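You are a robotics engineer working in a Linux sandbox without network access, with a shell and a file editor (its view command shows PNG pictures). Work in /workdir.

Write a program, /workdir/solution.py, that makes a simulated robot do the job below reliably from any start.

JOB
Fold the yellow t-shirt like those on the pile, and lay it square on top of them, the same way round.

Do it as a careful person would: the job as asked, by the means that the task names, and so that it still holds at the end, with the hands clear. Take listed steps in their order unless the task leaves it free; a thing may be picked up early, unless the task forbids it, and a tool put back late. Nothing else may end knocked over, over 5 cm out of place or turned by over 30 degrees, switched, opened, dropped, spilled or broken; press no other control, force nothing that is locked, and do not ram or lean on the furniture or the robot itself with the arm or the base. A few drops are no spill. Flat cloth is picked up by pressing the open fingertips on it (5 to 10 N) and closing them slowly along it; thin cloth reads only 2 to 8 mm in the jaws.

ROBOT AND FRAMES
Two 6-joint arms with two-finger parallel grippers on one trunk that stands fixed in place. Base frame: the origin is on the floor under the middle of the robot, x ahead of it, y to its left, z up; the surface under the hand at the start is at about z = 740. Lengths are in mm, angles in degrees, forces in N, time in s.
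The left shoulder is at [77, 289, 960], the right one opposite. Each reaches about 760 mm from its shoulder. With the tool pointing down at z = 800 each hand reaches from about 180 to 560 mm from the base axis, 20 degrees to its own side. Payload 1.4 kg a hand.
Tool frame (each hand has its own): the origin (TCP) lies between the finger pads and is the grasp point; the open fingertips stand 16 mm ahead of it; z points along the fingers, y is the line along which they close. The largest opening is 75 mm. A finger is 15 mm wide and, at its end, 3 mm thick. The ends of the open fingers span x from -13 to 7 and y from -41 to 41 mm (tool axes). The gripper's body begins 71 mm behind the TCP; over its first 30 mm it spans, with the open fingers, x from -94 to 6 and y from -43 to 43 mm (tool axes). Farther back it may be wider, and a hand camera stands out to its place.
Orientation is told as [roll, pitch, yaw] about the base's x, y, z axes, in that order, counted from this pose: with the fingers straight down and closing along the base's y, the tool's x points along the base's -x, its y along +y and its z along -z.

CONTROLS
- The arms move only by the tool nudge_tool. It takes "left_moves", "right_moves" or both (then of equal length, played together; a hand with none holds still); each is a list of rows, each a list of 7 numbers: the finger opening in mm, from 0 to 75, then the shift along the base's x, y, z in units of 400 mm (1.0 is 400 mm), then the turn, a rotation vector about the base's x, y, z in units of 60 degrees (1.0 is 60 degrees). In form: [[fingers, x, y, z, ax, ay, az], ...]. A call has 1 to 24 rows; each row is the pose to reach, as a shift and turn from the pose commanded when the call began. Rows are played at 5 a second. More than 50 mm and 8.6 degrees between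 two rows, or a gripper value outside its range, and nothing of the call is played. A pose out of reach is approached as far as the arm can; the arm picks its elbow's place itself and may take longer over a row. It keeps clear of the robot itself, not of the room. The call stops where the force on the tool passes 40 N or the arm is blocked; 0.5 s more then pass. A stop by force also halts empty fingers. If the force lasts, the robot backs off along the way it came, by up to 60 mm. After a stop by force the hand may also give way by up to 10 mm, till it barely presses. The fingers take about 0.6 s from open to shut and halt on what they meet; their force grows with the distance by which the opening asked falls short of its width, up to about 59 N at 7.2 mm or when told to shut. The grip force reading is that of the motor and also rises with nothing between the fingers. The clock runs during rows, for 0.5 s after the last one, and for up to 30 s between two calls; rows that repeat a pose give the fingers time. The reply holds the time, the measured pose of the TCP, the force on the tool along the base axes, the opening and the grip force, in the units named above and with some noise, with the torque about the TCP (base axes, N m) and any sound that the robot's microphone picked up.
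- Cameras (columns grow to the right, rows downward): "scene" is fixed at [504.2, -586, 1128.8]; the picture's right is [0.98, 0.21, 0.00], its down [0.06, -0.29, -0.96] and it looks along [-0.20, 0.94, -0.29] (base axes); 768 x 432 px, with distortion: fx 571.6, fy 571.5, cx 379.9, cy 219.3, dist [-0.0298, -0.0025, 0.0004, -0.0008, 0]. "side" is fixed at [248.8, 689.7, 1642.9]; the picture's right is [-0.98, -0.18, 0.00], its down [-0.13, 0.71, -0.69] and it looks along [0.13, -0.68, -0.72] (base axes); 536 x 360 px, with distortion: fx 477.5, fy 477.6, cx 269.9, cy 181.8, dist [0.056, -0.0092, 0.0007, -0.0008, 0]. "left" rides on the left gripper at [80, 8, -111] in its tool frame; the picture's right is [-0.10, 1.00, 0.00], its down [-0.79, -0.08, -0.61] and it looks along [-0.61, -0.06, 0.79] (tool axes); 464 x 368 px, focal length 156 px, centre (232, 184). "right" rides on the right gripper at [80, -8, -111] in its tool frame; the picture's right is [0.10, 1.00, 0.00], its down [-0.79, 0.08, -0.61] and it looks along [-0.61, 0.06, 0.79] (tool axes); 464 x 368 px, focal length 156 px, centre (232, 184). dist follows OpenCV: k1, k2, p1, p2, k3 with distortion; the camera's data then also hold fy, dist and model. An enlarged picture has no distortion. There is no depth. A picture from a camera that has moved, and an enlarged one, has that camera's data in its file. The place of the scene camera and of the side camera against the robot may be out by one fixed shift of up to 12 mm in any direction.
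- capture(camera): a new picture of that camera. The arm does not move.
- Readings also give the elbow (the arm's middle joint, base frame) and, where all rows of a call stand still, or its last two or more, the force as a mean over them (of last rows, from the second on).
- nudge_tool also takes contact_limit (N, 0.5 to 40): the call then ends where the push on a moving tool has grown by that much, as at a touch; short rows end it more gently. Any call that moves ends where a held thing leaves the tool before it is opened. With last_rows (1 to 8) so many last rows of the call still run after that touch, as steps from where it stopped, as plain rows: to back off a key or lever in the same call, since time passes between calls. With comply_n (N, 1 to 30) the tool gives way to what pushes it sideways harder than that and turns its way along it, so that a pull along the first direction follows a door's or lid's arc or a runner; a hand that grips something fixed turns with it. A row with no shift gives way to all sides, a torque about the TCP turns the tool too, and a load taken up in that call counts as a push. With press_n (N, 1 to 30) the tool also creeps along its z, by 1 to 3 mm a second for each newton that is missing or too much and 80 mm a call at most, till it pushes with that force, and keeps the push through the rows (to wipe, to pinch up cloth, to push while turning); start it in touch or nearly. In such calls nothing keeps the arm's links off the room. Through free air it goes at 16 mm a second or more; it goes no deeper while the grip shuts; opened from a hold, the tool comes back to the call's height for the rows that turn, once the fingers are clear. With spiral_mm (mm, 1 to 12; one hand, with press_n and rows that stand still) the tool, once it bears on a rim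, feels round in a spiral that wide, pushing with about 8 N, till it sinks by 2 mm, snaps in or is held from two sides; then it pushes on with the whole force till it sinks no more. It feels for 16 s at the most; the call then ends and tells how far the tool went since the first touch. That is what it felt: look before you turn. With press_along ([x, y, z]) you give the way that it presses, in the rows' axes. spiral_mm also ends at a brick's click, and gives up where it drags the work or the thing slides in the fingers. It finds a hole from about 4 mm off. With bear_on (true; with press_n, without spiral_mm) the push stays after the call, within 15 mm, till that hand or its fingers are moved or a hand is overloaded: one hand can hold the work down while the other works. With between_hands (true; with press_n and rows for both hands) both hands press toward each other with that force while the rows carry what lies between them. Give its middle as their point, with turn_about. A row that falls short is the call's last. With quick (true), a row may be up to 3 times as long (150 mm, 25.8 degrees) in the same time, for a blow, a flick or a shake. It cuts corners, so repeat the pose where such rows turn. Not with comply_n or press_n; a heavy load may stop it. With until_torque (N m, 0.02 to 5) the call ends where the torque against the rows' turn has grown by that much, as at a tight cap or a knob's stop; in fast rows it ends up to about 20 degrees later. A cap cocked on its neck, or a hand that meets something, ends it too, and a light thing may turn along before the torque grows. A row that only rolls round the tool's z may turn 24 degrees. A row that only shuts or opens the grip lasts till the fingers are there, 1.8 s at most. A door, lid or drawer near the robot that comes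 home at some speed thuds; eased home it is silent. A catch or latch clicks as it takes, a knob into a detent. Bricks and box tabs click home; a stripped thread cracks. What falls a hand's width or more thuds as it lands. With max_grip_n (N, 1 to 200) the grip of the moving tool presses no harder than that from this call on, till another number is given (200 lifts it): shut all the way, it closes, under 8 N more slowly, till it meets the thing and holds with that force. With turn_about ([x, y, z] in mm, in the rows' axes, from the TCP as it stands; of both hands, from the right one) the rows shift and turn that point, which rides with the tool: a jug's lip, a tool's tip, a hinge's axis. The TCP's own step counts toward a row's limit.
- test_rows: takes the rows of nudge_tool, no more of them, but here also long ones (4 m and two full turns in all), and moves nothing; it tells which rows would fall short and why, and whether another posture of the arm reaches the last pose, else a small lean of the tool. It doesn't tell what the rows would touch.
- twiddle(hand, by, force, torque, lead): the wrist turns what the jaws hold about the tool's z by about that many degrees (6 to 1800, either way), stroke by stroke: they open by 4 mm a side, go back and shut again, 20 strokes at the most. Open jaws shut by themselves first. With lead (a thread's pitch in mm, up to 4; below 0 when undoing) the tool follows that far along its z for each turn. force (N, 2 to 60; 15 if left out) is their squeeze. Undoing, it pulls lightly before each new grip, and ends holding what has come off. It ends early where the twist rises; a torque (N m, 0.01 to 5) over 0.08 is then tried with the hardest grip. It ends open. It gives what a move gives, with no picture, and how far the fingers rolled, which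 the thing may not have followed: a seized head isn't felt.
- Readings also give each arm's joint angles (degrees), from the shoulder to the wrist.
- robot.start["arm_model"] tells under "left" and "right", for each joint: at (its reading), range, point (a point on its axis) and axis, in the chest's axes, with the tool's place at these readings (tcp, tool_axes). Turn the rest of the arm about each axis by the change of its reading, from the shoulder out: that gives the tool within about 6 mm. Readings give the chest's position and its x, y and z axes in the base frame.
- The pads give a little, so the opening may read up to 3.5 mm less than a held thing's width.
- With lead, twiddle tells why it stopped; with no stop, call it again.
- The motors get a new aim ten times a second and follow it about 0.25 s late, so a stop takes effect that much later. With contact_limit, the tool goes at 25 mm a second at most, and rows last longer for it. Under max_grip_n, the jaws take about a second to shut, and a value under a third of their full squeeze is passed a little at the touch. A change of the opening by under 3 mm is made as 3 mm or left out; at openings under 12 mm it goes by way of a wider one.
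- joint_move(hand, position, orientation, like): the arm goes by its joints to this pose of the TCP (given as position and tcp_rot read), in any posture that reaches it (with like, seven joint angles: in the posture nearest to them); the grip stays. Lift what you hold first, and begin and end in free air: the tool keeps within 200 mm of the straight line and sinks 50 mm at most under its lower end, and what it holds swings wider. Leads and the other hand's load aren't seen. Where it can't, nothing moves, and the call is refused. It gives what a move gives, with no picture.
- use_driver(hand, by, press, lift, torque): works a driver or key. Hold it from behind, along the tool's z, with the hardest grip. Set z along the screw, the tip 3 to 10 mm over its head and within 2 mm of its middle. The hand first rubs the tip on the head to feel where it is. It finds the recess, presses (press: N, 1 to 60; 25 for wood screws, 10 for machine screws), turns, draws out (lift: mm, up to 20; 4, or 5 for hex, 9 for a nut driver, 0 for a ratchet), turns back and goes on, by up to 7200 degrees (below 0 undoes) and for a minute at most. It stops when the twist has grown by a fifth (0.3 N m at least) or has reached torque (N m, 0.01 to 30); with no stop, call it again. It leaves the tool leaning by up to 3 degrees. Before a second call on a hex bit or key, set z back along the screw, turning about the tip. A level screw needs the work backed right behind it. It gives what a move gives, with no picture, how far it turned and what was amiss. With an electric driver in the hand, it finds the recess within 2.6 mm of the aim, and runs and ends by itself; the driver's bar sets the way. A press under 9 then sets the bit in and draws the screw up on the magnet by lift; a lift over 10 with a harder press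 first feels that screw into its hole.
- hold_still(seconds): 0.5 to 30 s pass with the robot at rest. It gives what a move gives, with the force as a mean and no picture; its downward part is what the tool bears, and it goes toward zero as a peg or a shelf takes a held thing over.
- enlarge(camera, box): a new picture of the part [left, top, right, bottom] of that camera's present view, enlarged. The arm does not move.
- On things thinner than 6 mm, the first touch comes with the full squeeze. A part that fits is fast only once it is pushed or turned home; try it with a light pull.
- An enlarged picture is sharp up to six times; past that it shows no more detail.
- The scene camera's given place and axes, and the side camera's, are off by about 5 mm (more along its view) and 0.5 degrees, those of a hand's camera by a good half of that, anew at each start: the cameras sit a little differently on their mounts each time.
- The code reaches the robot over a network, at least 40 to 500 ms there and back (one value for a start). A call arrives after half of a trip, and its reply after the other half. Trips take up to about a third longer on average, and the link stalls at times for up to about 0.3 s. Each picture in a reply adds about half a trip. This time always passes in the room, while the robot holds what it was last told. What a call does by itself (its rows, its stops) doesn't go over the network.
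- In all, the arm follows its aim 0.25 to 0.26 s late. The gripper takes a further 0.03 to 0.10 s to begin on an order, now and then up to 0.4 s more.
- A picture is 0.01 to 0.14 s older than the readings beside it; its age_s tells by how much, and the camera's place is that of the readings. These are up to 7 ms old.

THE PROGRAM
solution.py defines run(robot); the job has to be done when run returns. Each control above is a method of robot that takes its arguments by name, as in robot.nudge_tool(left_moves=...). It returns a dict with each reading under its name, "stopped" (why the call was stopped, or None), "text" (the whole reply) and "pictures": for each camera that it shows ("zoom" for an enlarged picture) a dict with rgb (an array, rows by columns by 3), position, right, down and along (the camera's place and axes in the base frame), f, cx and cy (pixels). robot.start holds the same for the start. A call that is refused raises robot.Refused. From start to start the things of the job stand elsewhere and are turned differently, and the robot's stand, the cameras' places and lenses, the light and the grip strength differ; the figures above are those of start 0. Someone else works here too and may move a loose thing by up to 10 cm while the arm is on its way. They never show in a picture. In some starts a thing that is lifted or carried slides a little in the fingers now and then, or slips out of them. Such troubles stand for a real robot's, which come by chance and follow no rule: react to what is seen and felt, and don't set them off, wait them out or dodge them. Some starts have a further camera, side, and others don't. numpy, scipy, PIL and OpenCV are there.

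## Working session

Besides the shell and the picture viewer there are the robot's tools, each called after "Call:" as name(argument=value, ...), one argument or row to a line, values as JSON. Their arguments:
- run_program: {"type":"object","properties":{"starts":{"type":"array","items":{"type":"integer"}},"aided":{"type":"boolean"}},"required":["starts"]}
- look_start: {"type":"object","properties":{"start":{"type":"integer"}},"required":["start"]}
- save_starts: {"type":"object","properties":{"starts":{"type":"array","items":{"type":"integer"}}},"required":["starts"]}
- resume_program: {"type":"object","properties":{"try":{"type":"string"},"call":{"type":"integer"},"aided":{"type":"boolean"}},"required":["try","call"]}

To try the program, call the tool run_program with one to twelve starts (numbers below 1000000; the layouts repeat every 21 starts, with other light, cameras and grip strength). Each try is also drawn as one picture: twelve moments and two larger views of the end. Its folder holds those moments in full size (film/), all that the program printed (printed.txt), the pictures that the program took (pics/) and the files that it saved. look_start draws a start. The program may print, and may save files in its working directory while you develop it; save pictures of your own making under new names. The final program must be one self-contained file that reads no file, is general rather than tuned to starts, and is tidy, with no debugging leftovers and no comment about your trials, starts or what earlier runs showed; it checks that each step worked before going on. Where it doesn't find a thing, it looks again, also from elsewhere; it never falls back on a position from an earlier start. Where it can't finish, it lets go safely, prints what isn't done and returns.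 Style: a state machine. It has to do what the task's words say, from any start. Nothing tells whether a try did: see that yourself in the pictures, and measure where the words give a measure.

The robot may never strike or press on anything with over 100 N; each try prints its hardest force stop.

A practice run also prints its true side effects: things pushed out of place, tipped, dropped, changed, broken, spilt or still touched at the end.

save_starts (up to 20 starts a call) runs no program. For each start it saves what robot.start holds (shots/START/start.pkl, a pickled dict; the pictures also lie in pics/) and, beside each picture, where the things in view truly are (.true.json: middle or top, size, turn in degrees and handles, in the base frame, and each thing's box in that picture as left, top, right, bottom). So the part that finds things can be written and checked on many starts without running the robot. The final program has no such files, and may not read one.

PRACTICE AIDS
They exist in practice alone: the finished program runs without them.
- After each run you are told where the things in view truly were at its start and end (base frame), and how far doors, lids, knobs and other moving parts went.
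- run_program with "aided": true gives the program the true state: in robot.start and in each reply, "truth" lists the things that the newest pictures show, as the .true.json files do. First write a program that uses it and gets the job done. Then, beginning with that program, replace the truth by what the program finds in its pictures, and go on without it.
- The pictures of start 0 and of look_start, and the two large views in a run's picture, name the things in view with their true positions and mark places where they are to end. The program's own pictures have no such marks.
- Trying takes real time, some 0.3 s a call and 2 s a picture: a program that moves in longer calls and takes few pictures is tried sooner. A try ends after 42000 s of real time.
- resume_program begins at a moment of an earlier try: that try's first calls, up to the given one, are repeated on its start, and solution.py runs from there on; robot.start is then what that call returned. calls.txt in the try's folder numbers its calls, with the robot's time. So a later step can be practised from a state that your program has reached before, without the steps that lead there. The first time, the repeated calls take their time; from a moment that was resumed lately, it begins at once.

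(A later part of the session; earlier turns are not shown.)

```bash
cd /workdir && sed -n 420,760p solution.py
```

```text
            rows, cols = np.nonzero(np.diff(self.yellow, axis=right))
            a, b = self.tint[rows, cols], self.tint[rows + down, cols + right]
            good = ((a > 0.5) != (b > 0.5)) & ~self.dark[rows, cols] & ~self.dark[rows + down, cols + right]
            rows, cols, part = rows[good], cols[good], (0.5 - a[good]) / (b - a)[good]
            points.append(np.column_stack([cols + part * right, rows + part * down] + [-s[rows, cols] for s in slopes]))
        return np.hsplit(np.vstack(points), 2)

    def places(self, pattern, x, pixels):
        """Pixels in the pattern's frame; x holds that frame, the camera's turn and shift, and the edges' blur."""
        return Frame(x[:2], x[2]).local(self.ground(self.camera(x[3:9]), pixels, pattern.height))

    def edges_near(self, pattern, x, gate):
        local = self.places(pattern, x, self.edges)
        close = np.flatnonzero((np.abs(pattern.distance(local)) < gate) & pattern.keeps_shape(local))
        return close[::len(close) // 250 + 1]

    def misfit(self, pattern, x, gate):
        """For each edge point near the pattern: its weighted miss in pixels, and how that changes with x."""
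        close = self.edges_near(pattern, x, gate)
        pixels, outward = self.edges[close], self.outward[close]
        miss, *beside = (pattern.distance(self.places(pattern, x, pixels + d)) for d in ([0, 0], [0.3, 0], [0, 0.3]))
        rise = (np.array(beside) - miss).T / 0.3
        per_pixel = np.maximum(np.linalg.norm(rise, axis=1), 0.7)
        alike = (rise * outward).sum(1) > 0.6 * per_pixel * np.linalg.norm(outward, axis=1)
        weight = 0.6 * alike / np.sqrt(1 + (miss / np.maximum(gate / 5, 0.5 * per_pixel)) ** 2)
        slopes = [(pattern.distance(self.places(pattern, x + d, pixels)) - miss) / 0.02 for d in 0.02 * np.eye(9, 10)]
        return (np.array([miss - x[9] * per_pixel, *slopes, -per_pixel]) * weight / per_pixel).T

    def agreement(self, pattern, x):
        misses = pattern.distance(self.places(pattern, x, self.edges[self.edges_near(pattern, x, 25)]))
        return np.mean(np.abs(misses) < 5) if len(misses) > 60 else 0.0


def grid(first, second):
    return np.dstack(np.meshgrid(first, second, indexing="ij"))


class Eyes:
    """Finds the shapes in the hand cameras' pictures and learns how far each arm is off its readings."""

    CELL = 6.0
    TABLE_GRID = grid(np.arange(0, 1000, CELL), np.arange(-850, 750, CELL))
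    USUAL_ERRORS = [0.35, 0.35, 0.35, 2, 2, 2, 0.3, 0.3, 0.1, 2.3, 2.3, 2]  # joints, turn and shift of the camera

    def __init__(self):
        self.errors, self.certainty = np.zeros((2, 12)), np.diag(1 / np.tile(self.USUAL_ERRORS, 2))

    def camera(self, view):
        return view.camera(view.effects @ self.errors[HANDS.index(view.hand)])

    def search(self, views, pattern, guess=None, covered=None):
        """The pose at which the pattern suits any one of the pictures best, and how well (1 at most)."""
        reach = np.ceil((pattern.radius + 30) / self.CELL)
        cells = grid(*2 * [np.arange(-reach, reach + 1) * self.CELL])
        maps = [v.evidence(self.camera(v), self.TABLE_GRID, pattern.height) for v in views]
        if covered is not None:
            maps = [np.where(covered(self.TABLE_GRID), np.minimum(m, 0), m) for m in maps]
        best = None, -1.0
        for heading in np.arange(-180, 180, 8) if guess is None else guess.heading + np.arange(-48, 49, 4):
            stencil = pattern.expected(Frame(np.zeros(2), heading).local(cells).reshape(-1, 2))
            stencil = (stencil / np.abs(stencil).sum()).reshape(cells.shape[:2]).astype(np.float32)
            for evidence in maps:
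                scores = cv2.filter2D(evidence, -1, stencil, borderType=cv2.BORDER_CONSTANT)
                if scores.max() > best[1]:
                    best = Frame(self.TABLE_GRID.reshape(-1, 2)[scores.argmax()], float(heading)), scores.max()
        return best

    def fit(self, views, pattern, frame):
        """Fits the pattern to the cloth's edges; returns its pose and the best picture's share of edges that agree."""
        own = np.tile([0.3, 0.3, 0.3, 1.5, 1.5, 1 + pattern.height / 6, 0.4], len(views))
        prior = block_diag(np.eye(3) / 100, self.certainty, np.diag(1 / own))
        x = start = np.r_[frame.origin, frame.heading, self.errors.ravel(), 0 * own]
        maps = np.zeros((len(views), 10, len(x)))
        for i, view in enumerate(views):
            maps[i, :3, :3] = np.eye(3)
            maps[i, 3:9, 3:27] = np.kron(np.eye(2)[HANDS.index(view.hand)], view.effects)
            maps[i, 3:, 27 + 7 * i:34 + 7 * i] = np.eye(7)
        for gate in (40, 35, 30, 25, 18, 12, 8, 8):
            misfits = [view.misfit(pattern, m @ x, gate) for view, m in zip(views, maps)]
            slopes = np.vstack([prior] + [misfit[:, 1:] @ m for misfit, m in zip(misfits, maps)])
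            misses = np.concatenate([prior @ (x - start)] + [misfit[:, 0] for misfit in misfits])
            x = x - np.linalg.lstsq(slopes, misses, rcond=None)[0]
        agreement = max(view.agreement(pattern, m @ x) for view, m in zip(views, maps))
        if pattern is FLAT and agreement > pattern.enough:
            spread = np.linalg.inv(slopes.T @ slopes)[3:27, 3:27]
            self.errors, self.certainty = x[3:27].reshape(2, 12), np.linalg.cholesky(np.linalg.inv(spread)).T
        return Frame(x[:2], wrap(x[2])), agreement

    def overhang(self, view, frame):
        """How far yellow cloth stands out beyond a pile that lies at this frame."""
        cells = grid(*2 * [np.arange(-200.0, 201.0, 2.0)])
        yellow = view.evidence(self.camera(view), frame.at(cells[..., 0], cells[..., 1]), STACK.height) > 0
        return (np.abs(cells) - PILE_HALF).max(-1)[ndimage.binary_opening(yellow, iterations=2)].max(initial=-99)


# ------------------------------------------------------------ hand postures

class Unfinished(Exception):
    """The job cannot go on."""


def usable(hand, pose):
    """Whether the hand can take this pose well clear of its joint limits and of the trunk."""
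    return joint_room(hand, pose.tip, pose.rot) >= 5 and crossbar_gap(body_balls(hand, pose.tip, pose.rot)) > 33


def crowding(poses):
    """How much too near the hands are to a joint limit, to the trunk or to each other; 0 if they are clear."""
    balls = [body_balls(h, p.tip, p.rot) for h, p in poses.items()]
    margins = [joint_room(h, p.tip, p.rot) + 5 for h, p in poses.items()] + [crossbar_gap(b) - 20 for b in balls]
    return -np.minimum(margins + [arms_gap(*balls) - 22], 0).sum()


def reaching(hand, tip, rot, gap, push=0.0):
    return Pose(tip, in_reach(hand, tip, rot), gap, push)


def raised(hand, pose, height):
    return reaching(hand, pose.tip + height * UP, pose.rot, pose.gap)


def level(hand, tip, yaw, gap, forward=0.0):
    """The reachable pose nearest to this yaw and lean that has both fingertips equally low."""
    options = [(turn, more) for turn in range(-48, 49, 4) for more in range(0, 45, 4)]
    for turn, more in sorted(options, key=lambda o: 2 * o[0] ** 2 + o[1] ** 2):
        if joint_room(hand, tip, facing(yaw + turn, forward + more)) >= 4:
            return Pose(tip, facing(yaw + turn, forward + more), gap)
    raise Unfinished("the cloth is out of reach")


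def overlooking(hand, xy, swing=0.0):
    """A pose from which the hand's camera looks down on a place."""
    yaw = heading_of(xy - SHOULDER[hand][:2]) + swing
    return reaching(hand, above(xy - 25 * axes(yaw)[0], 260), facing(yaw), 75.0)


# ------------------------------------------------------- pushing the pile

PUSH_SIDES = 0.0, 90.0, 180.0, 270.0, 315.0  # directions from the pile's heading
PUSH_HEIGHT = 11.0
PUSH_LEAN = 4.0  # trailing fingertips may brush the table without wedging
PILE_CORNERS = PILE_HALF * np.array([[1, 1], [1, -1], [-1, -1], [-1, 1]])


@dataclass(frozen=True)
class Push:
    """A push square to one side of the pile, or astride a corner, which takes it along an arc."""
    start: Frame
    direction: float
    chord: float
    turn: float

    def frame(self, t):
        way = axes(self.start.heading + self.direction + self.turn * t / 2)[0]
        part = t * np.sinc(self.turn * t / 360) / np.sinc(self.turn / 360)
        return Frame(self.start.origin + way * self.chord * part, self.start.heading + self.turn * t)

    def pose(self, t, back=0.0):
        """The straight edges of the right hand's fingers against both shirts of the pile; None if out of reach."""
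        side = Frame(self.frame(t).origin, self.frame(t).heading + self.direction)
        corners = side.local(self.frame(t).at(*PILE_CORNERS.T))
        ahead, left = corners[corners[:, 0].argmin()]
        if self.direction % 90:
            place = side.at(ahead + 30 - back, left)
        else:
            place = side.at(ahead - 7 - back, np.clip(-100 * self.turn / self.chord, -35, 35))
        poses = (Pose(above(place, PUSH_HEIGHT + back / 6), facing(side.heading + 180, lean), 75.0)
                 for lean in (PUSH_LEAN, 7) + (11, 15) * (back > 0))
        return next((pose for pose in poses if usable("right", pose)), None)

    def path(self, bounds, steps):
        """Poses from before the touch to after it; None if out of reach, or if the pile would leave its bounds."""
        if np.any([self.frame(t).at(*PILE_CORNERS.T) < bounds for t in (0.35, 0.7, 1)]):
            return None
        stations = [(0, 56 if self.direction % 90 else 40)] + [(t, 0) for t in np.linspace(0, 1, steps + 1)] + [(1, 22)]
        poses = list(takewhile(bool, (self.pose(t, back) for t, back in stations)))
        return poses if len(poses) == len(stations) else None


def shortest(direction, turn):
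    """The shortest push that turns the pile so far without the fingers slipping."""
    return np.maximum(20, np.abs(np.radians(turn)) * np.where(direction % 90 > 0, 160, 115))


def how_far(distance, turn):
    """A distance and a turn as one figure, in which a centimetre counts as much as five degrees."""
    return np.hypot(distance / 10, turn / 5)


def push_pairs(start, goal, within):
    """Ways that end so near the goal after one or two pushes, the best first."""
    side1, side2, turn1, chord1, short = (g.ravel() for g in np.meshgrid(
        PUSH_SIDES, PUSH_SIDES, np.arange(-80, 81, 8.0), np.r_[0.0, 20:330:10], [0, -6, 6, -11, 11, -20, 20]))
    single = (side1 == 0) & (turn1 == 0) & (chord1 == 0)
    turn2 = wrap(goal.heading - start.heading) - turn1 - short
    rest = goal.origin - start.origin - (axes(start.heading + side1 + turn1 / 2)[0] * chord1).T
    way2 = axes(start.heading + turn1 + side2 + turn2 / 2)[0].T
    chord2 = np.maximum((rest * way2).sum(1), shortest(side2, turn2))
    miss = how_far(np.linalg.norm(rest - way2 * chord2[:, None], axis=1), short)
    cost = miss + 1.5 * ~single + (chord1 + chord2) / 200
    possible = (miss < within) & (single | (chord1 >= shortest(side1, turn1))) & (np.abs(turn2) <= 80)
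    for i in np.flatnonzero(possible)[np.argsort(cost[possible])]:
        first = Push(start, side1[i], chord1[i], turn1[i])
        last = Push(first.frame(1), side2[i], chord2[i], turn2[i])
        yield [last] if single[i] else [first, last]


def bounds_for(pile, home):
    """The least x and y for the pile's corners, which keep it clear of the trunk and on the table."""
    return np.array([min(185, home.at(*PILE_CORNERS.T)[:, 0].min() - 15),
                     min(-470, home.origin[1] - 175, pile.at(*PILE_CORNERS.T)[:, 1].min())])


def push_home(pile, home, within, spare=0.0):
    """The first push of the best way that the hand can make, with reach to spare for the second, and its path.

    The way ends a little short of the pile's home, because too far is hard to mend.
    """
    bounds, possible = bounds_for(pile, home), {}
    for first, *others in islice(push_pairs(pile, home.toward(FOLDING_PLACE, 0.04), within), 6000):
        key = first.direction, first.chord, first.turn
        if key not in possible:
            possible[key] = first.path(bounds, 2)
        others += [replace(push, start=Frame(push.start.origin + [spare, 0], push.start.heading)) for push in others]
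        if possible[key] and all(push.path(bounds, 2) for push in others) and (path := first.path(bounds, 8)):
            return first, path
    return None


def push_round(pile, home):
    """A push after which two more take the pile home, or else the one that brings it nearest, and its path."""
    def remaining(push):
        end = push.frame(1)
        return how_far(np.linalg.norm(home.origin - end.origin), wrap(home.heading - end.heading))

    pushes = [Push(pile, side, chord, turn) for side in PUSH_SIDES for chord in (45, 70, 90, 140, 200)
              for turn in range(-64, 65, 8) if chord >= shortest(side, turn)]
    paths = ((push, push.path(bounds_for(pile, home), 8)) for push in sorted(pushes, key=remaining))
    options = list(islice(((push, path) for push, path in paths if path), 30))
    leading_home = ((push, path) for push, path in options if push_home(push.frame(1), home, 1.8))
    return next(chain(leading_home, options), None)


# ------------------------------------------------------------------ folding

HALVING_PLACE = Frame(np.array([428.0, 243.0]), -52.0)   # where the fold line is laid, collar ahead
FOLDING_PLACE = Frame(np.array([443.0, -189.0]), -70.0)  # where both hands reach all of the pile
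PILE_TOP = 42.0
HALVING_GRIP = 145.0
INWARD = {"left": 0.0, "right": 16.0}
GRIP_MIDDLE, GRIP_SPREAD, SIDE_GRIP = -24.0, 68.0, -88.0
APART = {"left": 36.0, "right": 15.0}
MOST_ROLL = 52.0
TWIST = 4.5  # makes up for the collar end, which spreads to the right when it is let go
# The hands' way over the pile as (ahead, left, height, lean): down to the left spreads the shirt's left side on it,
# down to the right folds the front over that.
LAY_DOWN = (11, -35, 346, 25), (11, -88, 335, 25), (11, 5, 248, 23), (7, 98, 162, 22)
FOLD_OVER = (6, 71, 151, 18), (5, 8, 99, 15), (4, -45, 44, 15), (3, -81, 12, 15)
LIFT_OFF = (5, -40, 90, 15), (8, -5, 200, 20), (11, -15, 300, 25)
CREASES = (0, -25), (35, -48), (-33, -42)  # (ahead, left) on the pile, like the places that are patted
PATS = (-5, 5), (20, -25), (60, -52), (-10, -62), (-63, -50), (-67, 52), (0, 55), (67, 52), (25, -10)
UNDER_WRIST = 13.0  # the lean at which dragging fingertips cannot wedge


def middle_grips(shirt):
    """Where the open shirt is pinched: on its fold line, near either side."""
    return {h: level(h, above(shirt.at(0, SIDE[h] * HALVING_GRIP), 2), shirt.heading + 90, 40.0, INWARD[h] * 1.4)
            for h in HANDS}


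def side_grips(halved):
    """Where the halved shirt is pinched: at either end of the line that becomes its right edge."""
    tips = {h: above(halved.at(GRIP_MIDDLE - SIDE[h] * GRIP_SPREAD, SIDE_GRIP), 4) for h in HANDS}
    return {h: level(h, tips[h], halved.heading + yaw, 56.0, APART[h]) for h, yaw in zip(HANDS, (0, 180))}


def astride(line, spread, height, lean, inward=1.0):
    """Both hands on the fold line of the open shirt, closed, leaning toward its collar."""
    return {h: reaching(h, above(line.at(0, SIDE[h] * spread), height),
                        leaned(facing(line.heading + 90, INWARD[h] * inward), axes(line.heading)[0], lean), 0.0)
            for h in HANDS}


def face_to_face(line, spread, height, lean):
    """Both hands along a line, the left one behind; it rolls about the line for reach, which leaves the cloth flat."""
    def pose(hand, angle):
        rot = leaned(facing(line.heading + 90 - SIDE[hand] * 90, APART[hand]), axes(line.heading)[1], angle)
        return above(line.at(-SIDE[hand] * spread, 0), height), rot

    rolls = (angle for angle in np.arange(lean, MOST_ROLL, 3) if joint_room("left", *pose("left", angle)) > 5)
    return {h: reaching(h, *pose(h, angle), 0.0) for h, angle in zip(HANDS, (next(rolls, MOST_ROLL), lean))}


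def halving(shirt, spread):
    """Lifts the shirt by its middle, turns it and sets it down backward, so that the hem ends under the collar."""
    top = HALVING_PLACE.shifted(270)
    lift = [(shirt, height, 0) for height in (40, 130, 245)]
    swing = [(shirt.toward(top, t), 248, 15 * t) for t in (0.25, 0.5, 0.75, 1)]
    lay = [(HALVING_PLACE.shifted(ahead), height, lean, ahead / 230)
           for ahead, height, lean in ((230, 205, 22), (120, 110, 22), (30, 35, 14), (0, 12, 8))]
    return [[astride(line, spread, *posture) for line, *posture in leg] for leg in (lift, swing, lay)]


def hoisting(line, spread):
    """Lifts the halved shirt by its right side till it hangs free."""
    return [face_to_face(line.shifted(0, left), spread, height, lean)
            for left, height, lean in ((12, 40, 0), (37, 130, 5), (47, 230, 12), (52, 355, 25))]


def bringing(line, pile, spread):
    """Takes the hanging shirt over the pile."""
    ahead, left, height, lean = LAY_DOWN[0]
    start, over = line.shifted(0, 52), pile.shifted(GRIP_MIDDLE + ahead, left)
    return [face_to_face(start.toward(over, t), spread, PILE_TOP + height, lean) for t in (0.15, 0.5, 0.8)]


def over_pile(pile, spread, stations):
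    """Both hands at stations that are given in the pile's frame."""
    heading = pile.heading + TWIST
    return [face_to_face(Frame(pile.at(GRIP_MIDDLE + ahead, left), heading), spread, PILE_TOP + height, lean)
            for ahead, left, height, lean in stations]


def touching(pile, spot, yaw, gaps):
    """Fingertips that come straight down on the folded shirt, go through these openings there and rise again."""
    stations = [(height, push, gaps[0]) for height, push in ((65, 0), (25, 0), (8, 0), (7, 4), (7, 4))]
    stations += [(7, 3.5, gap) for gap in gaps[1:]] + [(25, 0, gaps[-1]), (65, 0, gaps[-1])]
    return [replace(level("right", above(pile.at(*spot), PILE_TOP + height), pile.heading + yaw, gap, 8), push=push)
            for height, push, gap in stations]


def smoothing(pile):
    """Opens the fingers astride the creases that the grips leave, then pats the shirt from its middle outward."""
    stretches = [pose for spot in CREASES for pose in touching(pile, spot, 140, (52, 59, 65, 72, 72, 72))]
    return stretches + [pose for spot in PATS for pose in touching(pile, spot, 90, (45, 45))]


def drawing(start, goal):
    """Open fingertips in the middle of the pile's top."""
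    turn = wrap(goal.heading - start.heading)
    tips = {t: above(start.toward(goal, t).origin, PILE_TOP) for t in np.linspace(0, 1, 7)}
```

```bash
cd /workdir && sed -n 760,1100p solution.py; cat dev/rp.py
```

```text
    tips = {t: above(start.toward(goal, t).origin, PILE_TOP) for t in np.linspace(0, 1, 7)}
    return [{"right": level("right", tip, turn * (t - 0.5), 75.0, UNDER_WRIST)} for t, tip in tips.items()]


def turning(start, goal):
    """Closed fingertips far apart on the pile's top."""
    def pose(hand, t):
        line = Frame(start.toward(goal, t).origin, 90 + wrap(goal.heading - start.heading) * (t - 0.5))
        tip = above(line.at(SIDE[hand] * 76, 0), PILE_TOP)
        rot = facing(heading_of(tip - SHOULDER[hand]), UNDER_WRIST)
        return reaching(hand, tip, leaned(rot, line.origin - tip[:2], 12), 0.0)

    return [{h: pose(h, t) for h in HANDS} for t in np.linspace(0, 1, 7)]


def sliding(pile):
    """The hands' paths for the next move of the bare pile toward the folding place, and where it takes the pile."""
    distance = np.linalg.norm(pile.origin - FOLDING_PLACE.origin)
    if distance < 50:
        return by_hand(turning(pile, FOLDING_PLACE)), FOLDING_PLACE
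    most = np.degrees(distance / 200)
    goal = Frame(FOLDING_PLACE.origin, pile.heading + np.clip(wrap(FOLDING_PLACE.heading - pile.heading), -most, most))
    return by_hand(drawing(pile, goal)), goal


# ---------------------------------------------------------- ways in free air

def route(hand, start, goal, height):
    """Up to the height, across by the joints and down to the goal."""
    ends = [raised(hand, p, max(TABLE + height - p.tip[2], 0)) for p in (start, goal)]
    first, last = (joints_for(hand, p.tip, p.rot) for p in ends)
    return [Pose(*links(hand, first + (last - first) * t)[3:], start.gap + (goal.gap - start.gap) * t)
            for t in np.linspace(0, 1, 7)] + [goal]


def ways(poses, goals, height):
    """Ways for the hands to their goals, the plainest first: together or in turn, low or higher."""
    for lift in (0, 60, 120):
        routes = {h: route(h, poses[h], goal, height + lift) for h, goal in goals.items()}
        yield [routes]
        for order in permutations(routes):
            yield [{h: routes[h]} for h in order]


def best_way(poses, goals, height):
    """The plainest way that is free, or else the least crowded one."""
    best = np.inf, None
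    for way in ways(poses, goals, height):
        now, cost = dict(poses), 0.0
        for routes in way:
            for station in zip(*routes.values()):
                now.update(zip(routes, station))
                cost += crowding(now)
        if cost == 0:
            return way
        best = min(best, (cost, way), key=lambda option: option[0])
    return best[1]


def by_hand(stations):
    return {h: [station[h] for station in stations] for h in stations[0]}


# ----------------------------------------------------------------- the job

class Job:
    """Each state does one step, checks it and returns the next state."""

    PARKED = {h: Pose(above([330, SIDE[h] * 330], 240), facing(0), 75.0) for h in HANDS}

    def __init__(self, robot):
        self.robot, self.arms, self.eyes = robot, Arms(robot), Eyes()
        self.shirt = self.halved = self.pile = self.home = None
        self.laid = False
        self.trail, self.attempts, self.undone = [], Counter(), []

    def run(self):
        state = self.survey
        while state:
            try:
                state = state()
            except (Halted, Unfinished, self.robot.Refused) as trouble:
                state = self.recover(state, trouble)
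        for step in self.undone:
            print("Not done:", step)

    def recover(self, state, trouble):
        """Sets down what is held and frees the hands; then tries the step anew, or gives it up and tidies."""
        with suppress(Halted, self.robot.Refused):
            self.set_down()
        with suppress(Halted, self.robot.Refused):
            self.let_go([h for h in HANDS if self.arms.pose[h].tip[2] < TABLE + 120], 30)
        self.attempts["recover"] += 1
        if not isinstance(trouble, Unfinished) and self.attempts["recover"] <= 6:
            if state == self.fold_onto_pile:
                return self.smooth if self.laid else self.check_halved
            return self.survey if state == self.halve else state
        self.undone.append(f"{state.__name__.replace('_', ' ')} ({trouble})")
        if state == self.park:
            return None
        return self.return_pile if self.home and state != self.return_pile else self.park

    def attempt(self, step, most):
        self.attempts[step] += 1
        if self.attempts[step] > most:
            raise Unfinished(f"could not {step}")
        return self.attempts[step]

    # ---- seeing

    def view(self, hand, reply):
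        return View(hand, reply["pictures"][hand], self.arms.read(hand))

    def look(self, *hands):
        return [self.view(hand, self.robot.capture(camera=hand)) for hand in hands]

    def locate(self, pattern, views, guess=None, covered=None):
        """The pattern's pose in these pictures, or None."""
        frame, score = self.eyes.search(views, pattern, guess, covered)
        if score < 0.25:
            return None
        frame, agreement = self.eyes.fit(views, pattern, frame)
        self.arms.offsets = dict(zip(HANDS, self.eyes.errors[:, :6]))
        return frame if agreement > pattern.enough else None

    def find(self, pattern, hand, guess, covered=None):
        """Looks down on the thing, and from other places if it is not where it was expected; gives pose and picture."""
        for shift, swing in (([0, 0], 0), ([0, 0], 30), ([-60, -90], 0), ([-60, 90], 0)):
            self.travel({**self.PARKED, hand: overlooking(hand, guess.origin + shift, swing)})
            views = self.look(hand)
            frame = self.locate(pattern, views, guess, covered)
            if frame:
                return frame, views
        raise Unfinished(f"could not find the {pattern.name}")

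    def find_pile(self):
        self.pile, views = self.find(STACK if self.laid else PILE, "right", self.pile, self.under_halved)
        return views

    def find_halved(self):
        self.halved, views = self.find(HALVED, "left", self.halved, self.under_pile)
        return views

    def under_halved(self, places):
        return HALVED.covers(self.halved, places) & (not self.laid)

    def under_pile(self, places):
        return STACK.covers(self.pile, places)

    # ---- moving

    def travel(self, goals, height=130.0):
        """Takes the hands to their goals through free air, one after the other if they would meet."""
        goals = {h: goal for h, goal in goals.items() if not self.arms.pose[h].same_as(goal)}
        for routes in best_way(self.arms.pose, goals, height) if goals else []:
            self.arms.move(routes, step=45, turn=7.5, hold=1)

    def near_down(self, goals):
        """Lowers the fingertips to just above the goals; returns the shifts that make up for their misses."""
        self.arms.move({h: replace(p, tip=p.tip + 16 * UP) for h, p in goals.items()}, step=22, hold=1)
        return {h: (self.arms.pose[h].tip - self.arms.tip(h)) * 0.8 for h in goals}

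    def press(self, goals, push):
        """Sets the fingertips on the goals and leans on them."""
        miss = self.near_down(goals)
        self.arms.move({h: [replace(p, tip=p.tip + miss[h] + height * UP, push=push * part)
                            for height, part in ((8, 0), (0, 0), (0, 0.5), (0, 1))] for h, p in goals.items()}, hold=1)

    def pinch(self, goals, least):
        """Gathers the cloth between the fingers; a hand that gets too little gathers a bit more, else both let go."""
        for push, most in ((7, 75), (9, 32), (10, 36)):
            self.press({h: replace(p, gap=min(p.gap, most)) for h, p in goals.items()}, push)
            self.arms.move({h: self.arms.change(h, gap=0) for h in goals})
            self.arms.move({h: self.arms.change(h, push=0) for h in goals}, hold=1)
            goals = {h: p for h, p in goals.items() if self.arms.opening(h) < least[h]}
            if not goals:
                return True
            self.let_go(goals, 30)
        self.let_go(HANDS, 30)
        return False

    def let_go(self, hands, gap):
        self.trail = []
        self.arms.move({h: self.arms.change(h, gap=max(gap, self.arms.pose[h].gap)) for h in hands})
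        back = {h: self.arms.change(h, 5 * UP - 25 * self.arms.pose[h].rot[:, 2], push=0) for h in hands}
        self.arms.move({h: [back[h], raised(h, back[h], 35)] for h in hands}, step=25)

    def spread(self):
        """Half the distance between the hands that keeps the held cloth taut."""
        return np.linalg.norm(self.arms.tip("left") - self.arms.tip("right")) / 2 + 4

    def carry(self, stations, step):
        """Takes the held cloth through the stations, going on after one stop, and checks that both hands have it."""
        self.trail = (self.trail or [dict(self.arms.pose)]) + stations
        try:
            self.arms.move(by_hand(stations), step=step)
        except Halted:
            self.arms.move(by_hand(stations[min(self.nearest(stations) + 1, len(stations) - 1):]), step=step * 0.7)
        if min(map(self.arms.opening, HANDS)) < 1.2:
            raise Halted("the shirt slipped out of a hand")

    def nearest(self, stations):
        return int(np.argmin([np.linalg.norm(station["left"].tip - self.arms.tip("left")) for station in stations]))

    def set_down(self):
        """Takes held cloth back the way it came."""
        if self.trail:
            self.arms.move(by_hand(self.trail[self.nearest(self.trail)::-1]), step=22)
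            self.let_go(HANDS, 26)

    # ---- states

    def survey(self):
        """Finds the open shirt and the pile, from another place each time."""
        count = self.attempt("find the open shirt and the pile", 4)
        views = [self.view(h, self.robot.start) for h in HANDS] if count == 1 else []
        ahead, left = [(380, 40), (340, -100), (400, 120), (380, 0)][count - 1]
        self.travel({h: reaching(h, above([ahead, left + SIDE[h] * 120], 290), facing(0, 12), 75.0) for h in HANDS})
        views += self.look(*HANDS)
        self.shirt = self.locate(FLAT, views)
        if self.shirt is None:
            return self.survey
        pile, score = self.eyes.search(views, PILE, None, lambda places: FLAT.covers(self.shirt, places))
        self.pile = pile if score > 0.45 else self.pile
        return self.grip_shirt if self.pile else self.survey

    def grip_shirt(self):
        """Looks again from close by and pinches the shirt on its fold line."""
        self.attempt("pick up the shirt", 5)
        expected = self.shirt
        self.travel({h: raised(h, p, 55) for h, p in middle_grips(expected).items()})
        self.shirt = self.locate(FLAT, self.look(*HANDS), expected)
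        if self.shirt is None:
            return self.survey
        if not self.shirt.near(expected, 20, 5):
            return self.grip_shirt
        return self.halve if self.pinch(middle_grips(self.shirt), {"left": 2.0, "right": 2.0}) else self.grip_shirt

    def halve(self):
        """Lays the shirt down folded across, with its lower half underneath."""
        for stations, step in zip(halving(self.shirt, self.spread()), (25, 22, 18)):
            self.carry(stations, step)
        self.let_go(HANDS, 26)
        self.halved = HALVING_PLACE.shifted(HALF_LENGTH - 8)
        return self.check_halved

    def check_halved(self):
        """Goes on only if the shirt shows the outline and the print of a halved one."""
        self.find_halved()
        return self.draw_pile

    def draw_pile(self):
        """Slides the pile by its top till both hands reach all of it, and notes where it stood."""
        self.find_pile()
        if self.pile.near(FOLDING_PLACE, 22, 9):
            return self.grip_halved
        self.attempt("bring the pile within reach of both hands", 6)
        paths, goal = sliding(self.pile)
        self.travel({h: raised(h, path[0], 60) for h, path in paths.items()})
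        seen = self.locate(PILE, self.look("right"), self.pile, self.under_halved)
        if seen and not seen.near(self.pile, 20, 8):
            return self.draw_pile
        self.home = self.home or self.pile
        self.press({h: path[0] for h, path in paths.items()}, 6)
        self.pile = self.pile.toward(goal, 0.5)
        pressing = {h: [replace(p, push=6) for p in path[1:]] for h, path in paths.items()}
        self.arms.move(pressing, step=18, turn=4, hold=1)
        self.pile = goal
        self.arms.move({h: [path[-1], raised(h, path[-1], 50)] for h, path in paths.items()}, step=25)
        return self.draw_pile

    def grip_halved(self):
        """Pinches all layers of the halved shirt on the line that becomes its right edge."""
        self.attempt("pick up the halved shirt", 5)
        overview = self.find_halved()
        self.travel({h: raised(h, p, 50) for h, p in side_grips(self.halved).items()})
        seen = self.locate(HALVED, overview + self.look(*HANDS), self.halved, self.under_pile)
        if seen is None or not seen.near(self.halved, 25, 8):
            return self.grip_halved
        self.halved = seen
        return self.fold_onto_pile if self.pinch(side_grips(seen), {"left": 3.0, "right": 3.7}) else self.grip_halved

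    def fold_onto_pile(self):
        """Lays the shirt twice: the first time shakes its layers into line."""
        line, spread = self.halved.shifted(GRIP_MIDDLE, SIDE_GRIP), self.spread()
        self.carry(hoisting(line, spread), 28)
        self.carry(bringing(line, self.pile, spread), 25)
        for stations, step in ((LAY_DOWN, 22), (FOLD_OVER, 20), (LIFT_OFF, 25), (LAY_DOWN, 22), (FOLD_OVER, 16)):
            self.carry(over_pile(self.pile, spread, stations), step)
        self.laid = True
        self.let_go(HANDS, 24)
        return self.smooth

    def smooth(self):
        """Stretches and pats the creases out of the folded shirt."""
        path = smoothing(self.pile)
        self.travel({"left": self.PARKED["left"], "right": path[0]})
        self.arms.move({"right": path}, step=25, hold=1)
        return self.inspect

    def inspect(self):
        """Checks that the print lies flat in the middle of the pile and that no cloth hangs over."""
        pile = self.pile
        views = self.find_pile()
        shirt, agreement = self.eyes.fit(views, PRINT, self.pile)
        if agreement > PRINT.enough and shirt.near(pile, 30, 12) and self.eyes.overhang(views[0], pile) <= 25:
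            return self.return_pile if self.home else self.park
        self.attempt("lay the shirt neat and square on the pile", 1)
        self.pile = pile
        return self.smooth

    def return_pile(self):
        """Pushes the pile back by its sides, looking after each push, till it is where it stood."""
        self.find_pile()
        pushes = min(self.attempts["push the pile back"], 4)
        if self.pile.near(self.home, 22 + 4 * pushes, 14 + 2 * pushes):
            return self.park
        found = push_home(self.pile, self.home, 2.6, spare=20) or push_home(self.pile, self.home, 2.6)
        if not found and self.pile.near(self.home, 38, 22):
            return self.park
        self.attempt("push the pile back", 9)
        found = found or push_round(self.pile, self.home)
        if not found:
            raise Unfinished("found no way to push the pile back")
        push, path = found
        self.travel({"right": raised("right", path[0], 85)})
        miss = self.near_down({"right": path[0]})["right"]
        path = [replace(p, tip=p.tip + miss * (k < 2)) for k, p in enumerate(path)]
        self.pile = push.frame(0.5)
        self.arms.move({"right": path[:-1]}, step=20, turn=6, hold=1)
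        self.pile = push.frame(1)
        self.arms.move({"right": [path[-1], raised("right", path[-1], 85)]}, step=30)
        return self.return_pile

    def park(self):
        """Takes the hands clear."""
        self.travel(self.PARKED)


def run(robot):
    Job(robot).run()
"""replay an unaided run's pictures through its own solution.py: rp.py RUN  (end truth pasted in dev/truth_RUN.txt)"""
import sys,glob,json,re,pickle,types,os,cv2,numpy as np
run=sys.argv[1]; only=sys.argv[2:]
TR={int(l.split()[0]):[float(x) for x in l.split()[1:]] for l in open(f'/workdir/dev/truth_{run}.txt') if l.strip()}
st=pickle.load(open('/workdir/shots/0/start.pkl','rb')); tiles=[]
for d in sorted(glob.glob(f'/workdir/runs/{run}_start*'),key=lambda s:int(s.split('start')[-1])):
    n=int(d.split('start')[-1])
    if only and str(n) not in only: continue
    m=types.ModuleType('m'); sys.modules['m']=m; exec(open(d+'/solution.py').read(),m.__dict__)
    def cam(p): return np.array(p['position']),np.column_stack([p['right'],p['down'],p['along']])
    MOUNT={}
    for h in m.HANDS:
        R=m.from_rpy(st[h+'_tcp_rot']); c,A=cam(st['pictures'][h]); MOUNT[h]=R.T@(c-np.array(st[h+'_position'])),R.T@A
    def load(f):
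        p=json.load(open(f[:-3]+'json')); p['rgb']=cv2.imread(f)[:,:,::-1]; return p
    Q={h:sorted(glob.glob(f'{d}/pics/*_{h}.png')) for h in m.HANDS}
    class R:
        Refused=KeyError; start=st
    log=[]
    class J(m.Job):
        def view(s,h,reply=None):
            p=load(Q[h].pop(0)); c,A=cam(p); u,_,v=np.linalg.svd(A@MOUNT[h][1].T); Rt=u@v
            V=m.View(h,p,m.Pose(c-Rt@MOUNT[h][0]+16*Rt[:,2],Rt,0)); V.rgb=p['rgb']; s.last=V; return V
        def look(s,*hs): return [s.view(h) for h in hs]
        def locate(s,pat,*a):
            F=m.Job.locate(s,pat,*a); log.append(f'{pat.name[:4]}'+('(%.0f %.0f %.0f)'%(*F.origin,F.heading) if F else '(None)')); return F
        def smooth(s):
            pickle.dump((s.pile.origin,s.pile.heading,s.eyes.errors,s.eyes.certainty),open(d+'/pre.pkl','wb')); return m.Job.smooth(s)
        travel=press=let_go=carry=lambda *a,**k:None
        pinch=lambda *a:True; spread=lambda s:72.; near_down=lambda s,g:{h:np.zeros(3) for h in g}
    j=J(R); j.arms.move=lambda *a,**k:None
    try: j.run()
    except IndexError: log.append('OUT OF PICTURES')
    while Q['right']: j.view('right'); log.append('LEFT OVER')
    if only: print(n,*log,'home',j.home)
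    cx,cy,cz,nx,ny,x1,y1,a1,x2,y2,a2=TR[n][:11]
    s0=json.load(open(glob.glob(f'/workdir/shots/{n%21}/pics/*.true.json')[0])) if 0 else None
    T,L=m.Frame(np.array([x1,y1]),a1+90),m.Frame(np.array([x2,y2]),a2+90); V=j.last
    S,_=j.eyes.fit([V],m.STACK,T); P,ag=j.eyes.fit([V],m.PRINT,S)
    cells=m.grid(np.arange(175,-175,-1.),np.arange(175,-175,-1.)); pos,turn=j.eyes.camera(V)
    loc=(np.dstack([T.at(cells[...,0],cells[...,1]),np.full(cells.shape[:2],800.)])-pos)@turn
    o=cv2.remap(np.ascontiguousarray(V.rgb),(V.centre+V.focal*loc[...,:2]/loc[...,2:]).astype(np.float32),None,cv2.INTER_CUBIC)[:,:,::-1]
    o=np.clip(o*1.2,0,255).astype(np.uint8).copy(); cv2.polylines(o,[(175-m.PILE_CORNERS)[:,::-1].round().astype(np.int32)],True,(255,120,0),1)
    cv2.putText(o,f'{n} L{n%21}',(4,14),0,0.5,(0,0,255)); tiles.append(o)
    H=[(457,-405,23),(476,-457,19),(332,-359,22),(376,-317,16),(360,-301,31),(550,-377,-20),(316,-347,15),(428,-309,-30),(451,-327,-1),(427,-303,1),(432,-445,8),(538,-248,9),(451,-305,-28),(383,-449,-30),(449,-394,6),(482,-487,19),(342,-310,-32),(463,-368,-27),(407,-446,5),(473,-472,11),(442,-390,-7)][n%21]
    yel=V.evidence((pos,turn),T.at(cells[...,0],cells[...,1]),58)>0; yel=m.ndimage.binary_opening(yel,iterations=2); lab,k=m.ndimage.label(yel); yel=lab==np.bincount(lab[lab>0]).argmax()
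    c=cells[yel]; size=np.ptp(c,axis=0)
    print(n,'L%d'%(n%21),'mid',T.local([cx,cy]).round(),'z',cz,'neck',T.local([nx,ny]).round(),'print turn %.0f fit %.2f'%(m.wrap(P.heading-T.heading),ag),'seen size',size,'over %.0f'%j.eyes.overhang(V,T),'| pile off %.0f mm %.0f deg'%(np.hypot(x2-H[0],y2-H[1]),L.heading-H[2]),'| pushes',j.attempts['push the pile back'],*[l for l in log if 'None' in l or l.isupper()],open(d+'/printed.txt').read().strip(),flush=True)
while len(tiles)%6: tiles.append(tiles[0]*0)
cv2.imwrite('/workdir/dev/t.png',np.vstack([np.hstack(tiles[i:i+6]) for i in range(0,len(tiles),6)]))
```

```bash
cd /workdir && export OMP_NUM_THREADS=1 OPENBLAS_NUM_THREADS=1 && cat > dev/truth_063.txt <<E
84004 353 -293 793 456 -245 362 -294 -61 370 -292 -66
84005 534 -349 791 643 -391 550 -361 -118 548 -353 -119
84006 331 -347 795 455 -337 346 -345 -89 345 -344 -91
84007 433 -311 793 532 -361 431 -312 -117 430 -304 -119
84009 415 -301 793 531 -317 424 -307 -102 423 -308 -104
84012 450 -305 794 548 -364 451 -311 -120 450 -304 -122
84013 382 -439 793 478 -494 384 -443 -120 383 -435 -123
84016 329 -299 792 431 -355 336 -305 -122 337 -298 -125
84019 468 -459 792 581 -439 485 -456 -83 488 -454 -85
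E
python3 dev/rp.py 063; grep -n -i "stop" runs/063_start84006/calls.txt | head; ls runs/063_start84006
```

```text
84004 L4 mid [-7.  5.] z 793.0 neck [106.  -3.] print turn -2 fit 0.92 seen size [224. 195.] over 6 | pile off 13 mm -7 deg | pushes 2 
84005 L5 mid [-20.   3.] z 791.0 neck [96. 17.] print turn 5 fit 1.00 seen size [224. 202.] over 16 | pile off 24 mm -9 deg | pushes 3 
84006 L6 mid [-15.  -2.] z 795.0 neck [109.   6.] print turn 0 fit 1.00 seen size [230. 182.] over 10 | pile off 29 mm -16 deg | pushes 2 
84007 L7 mid [1. 2.] z 793.0 neck [112.   2.] print turn -3 fit 1.00 seen size [237. 196.] over 10 | pile off 5 mm 1 deg | pushes 1 
84009 L9 mid [-10.   4.] z 793.0 neck [107.  12.] print turn 0 fit 1.00 seen size [227. 190.] over 4 | pile off 6 mm -15 deg | pushes 2 
84012 L12 mid [-4.  5.] z 794.0 neck [111.   3.] print turn -6 fit 1.00 seen size [236. 189.] over 14 | pile off 1 mm -4 deg | pushes 2 
84013 L13 mid [-4.  2.] z 793.0 neck [107.   3.] print turn 0 fit 0.99 seen size [238. 186.] over 10 | pile off 14 mm -3 deg | pushes 2 
84016 L16 mid [-9.  1.] z 792.0 neck [107.   8.] print turn -1 fit 1.00 seen size [227. 195.] over 8 | pile off 13 mm -3 deg | pushes 2 
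84019 L19 mid [-17.  -1.] z 792.0 neck [97.  5.] print turn 4 fit 1.00 seen size [219. 187.] over 12 | pile off 23 mm -6 deg | pushes 3 
calls.txt
film
film.png
pics
pre.pkl
printed.txt
solution.py
```

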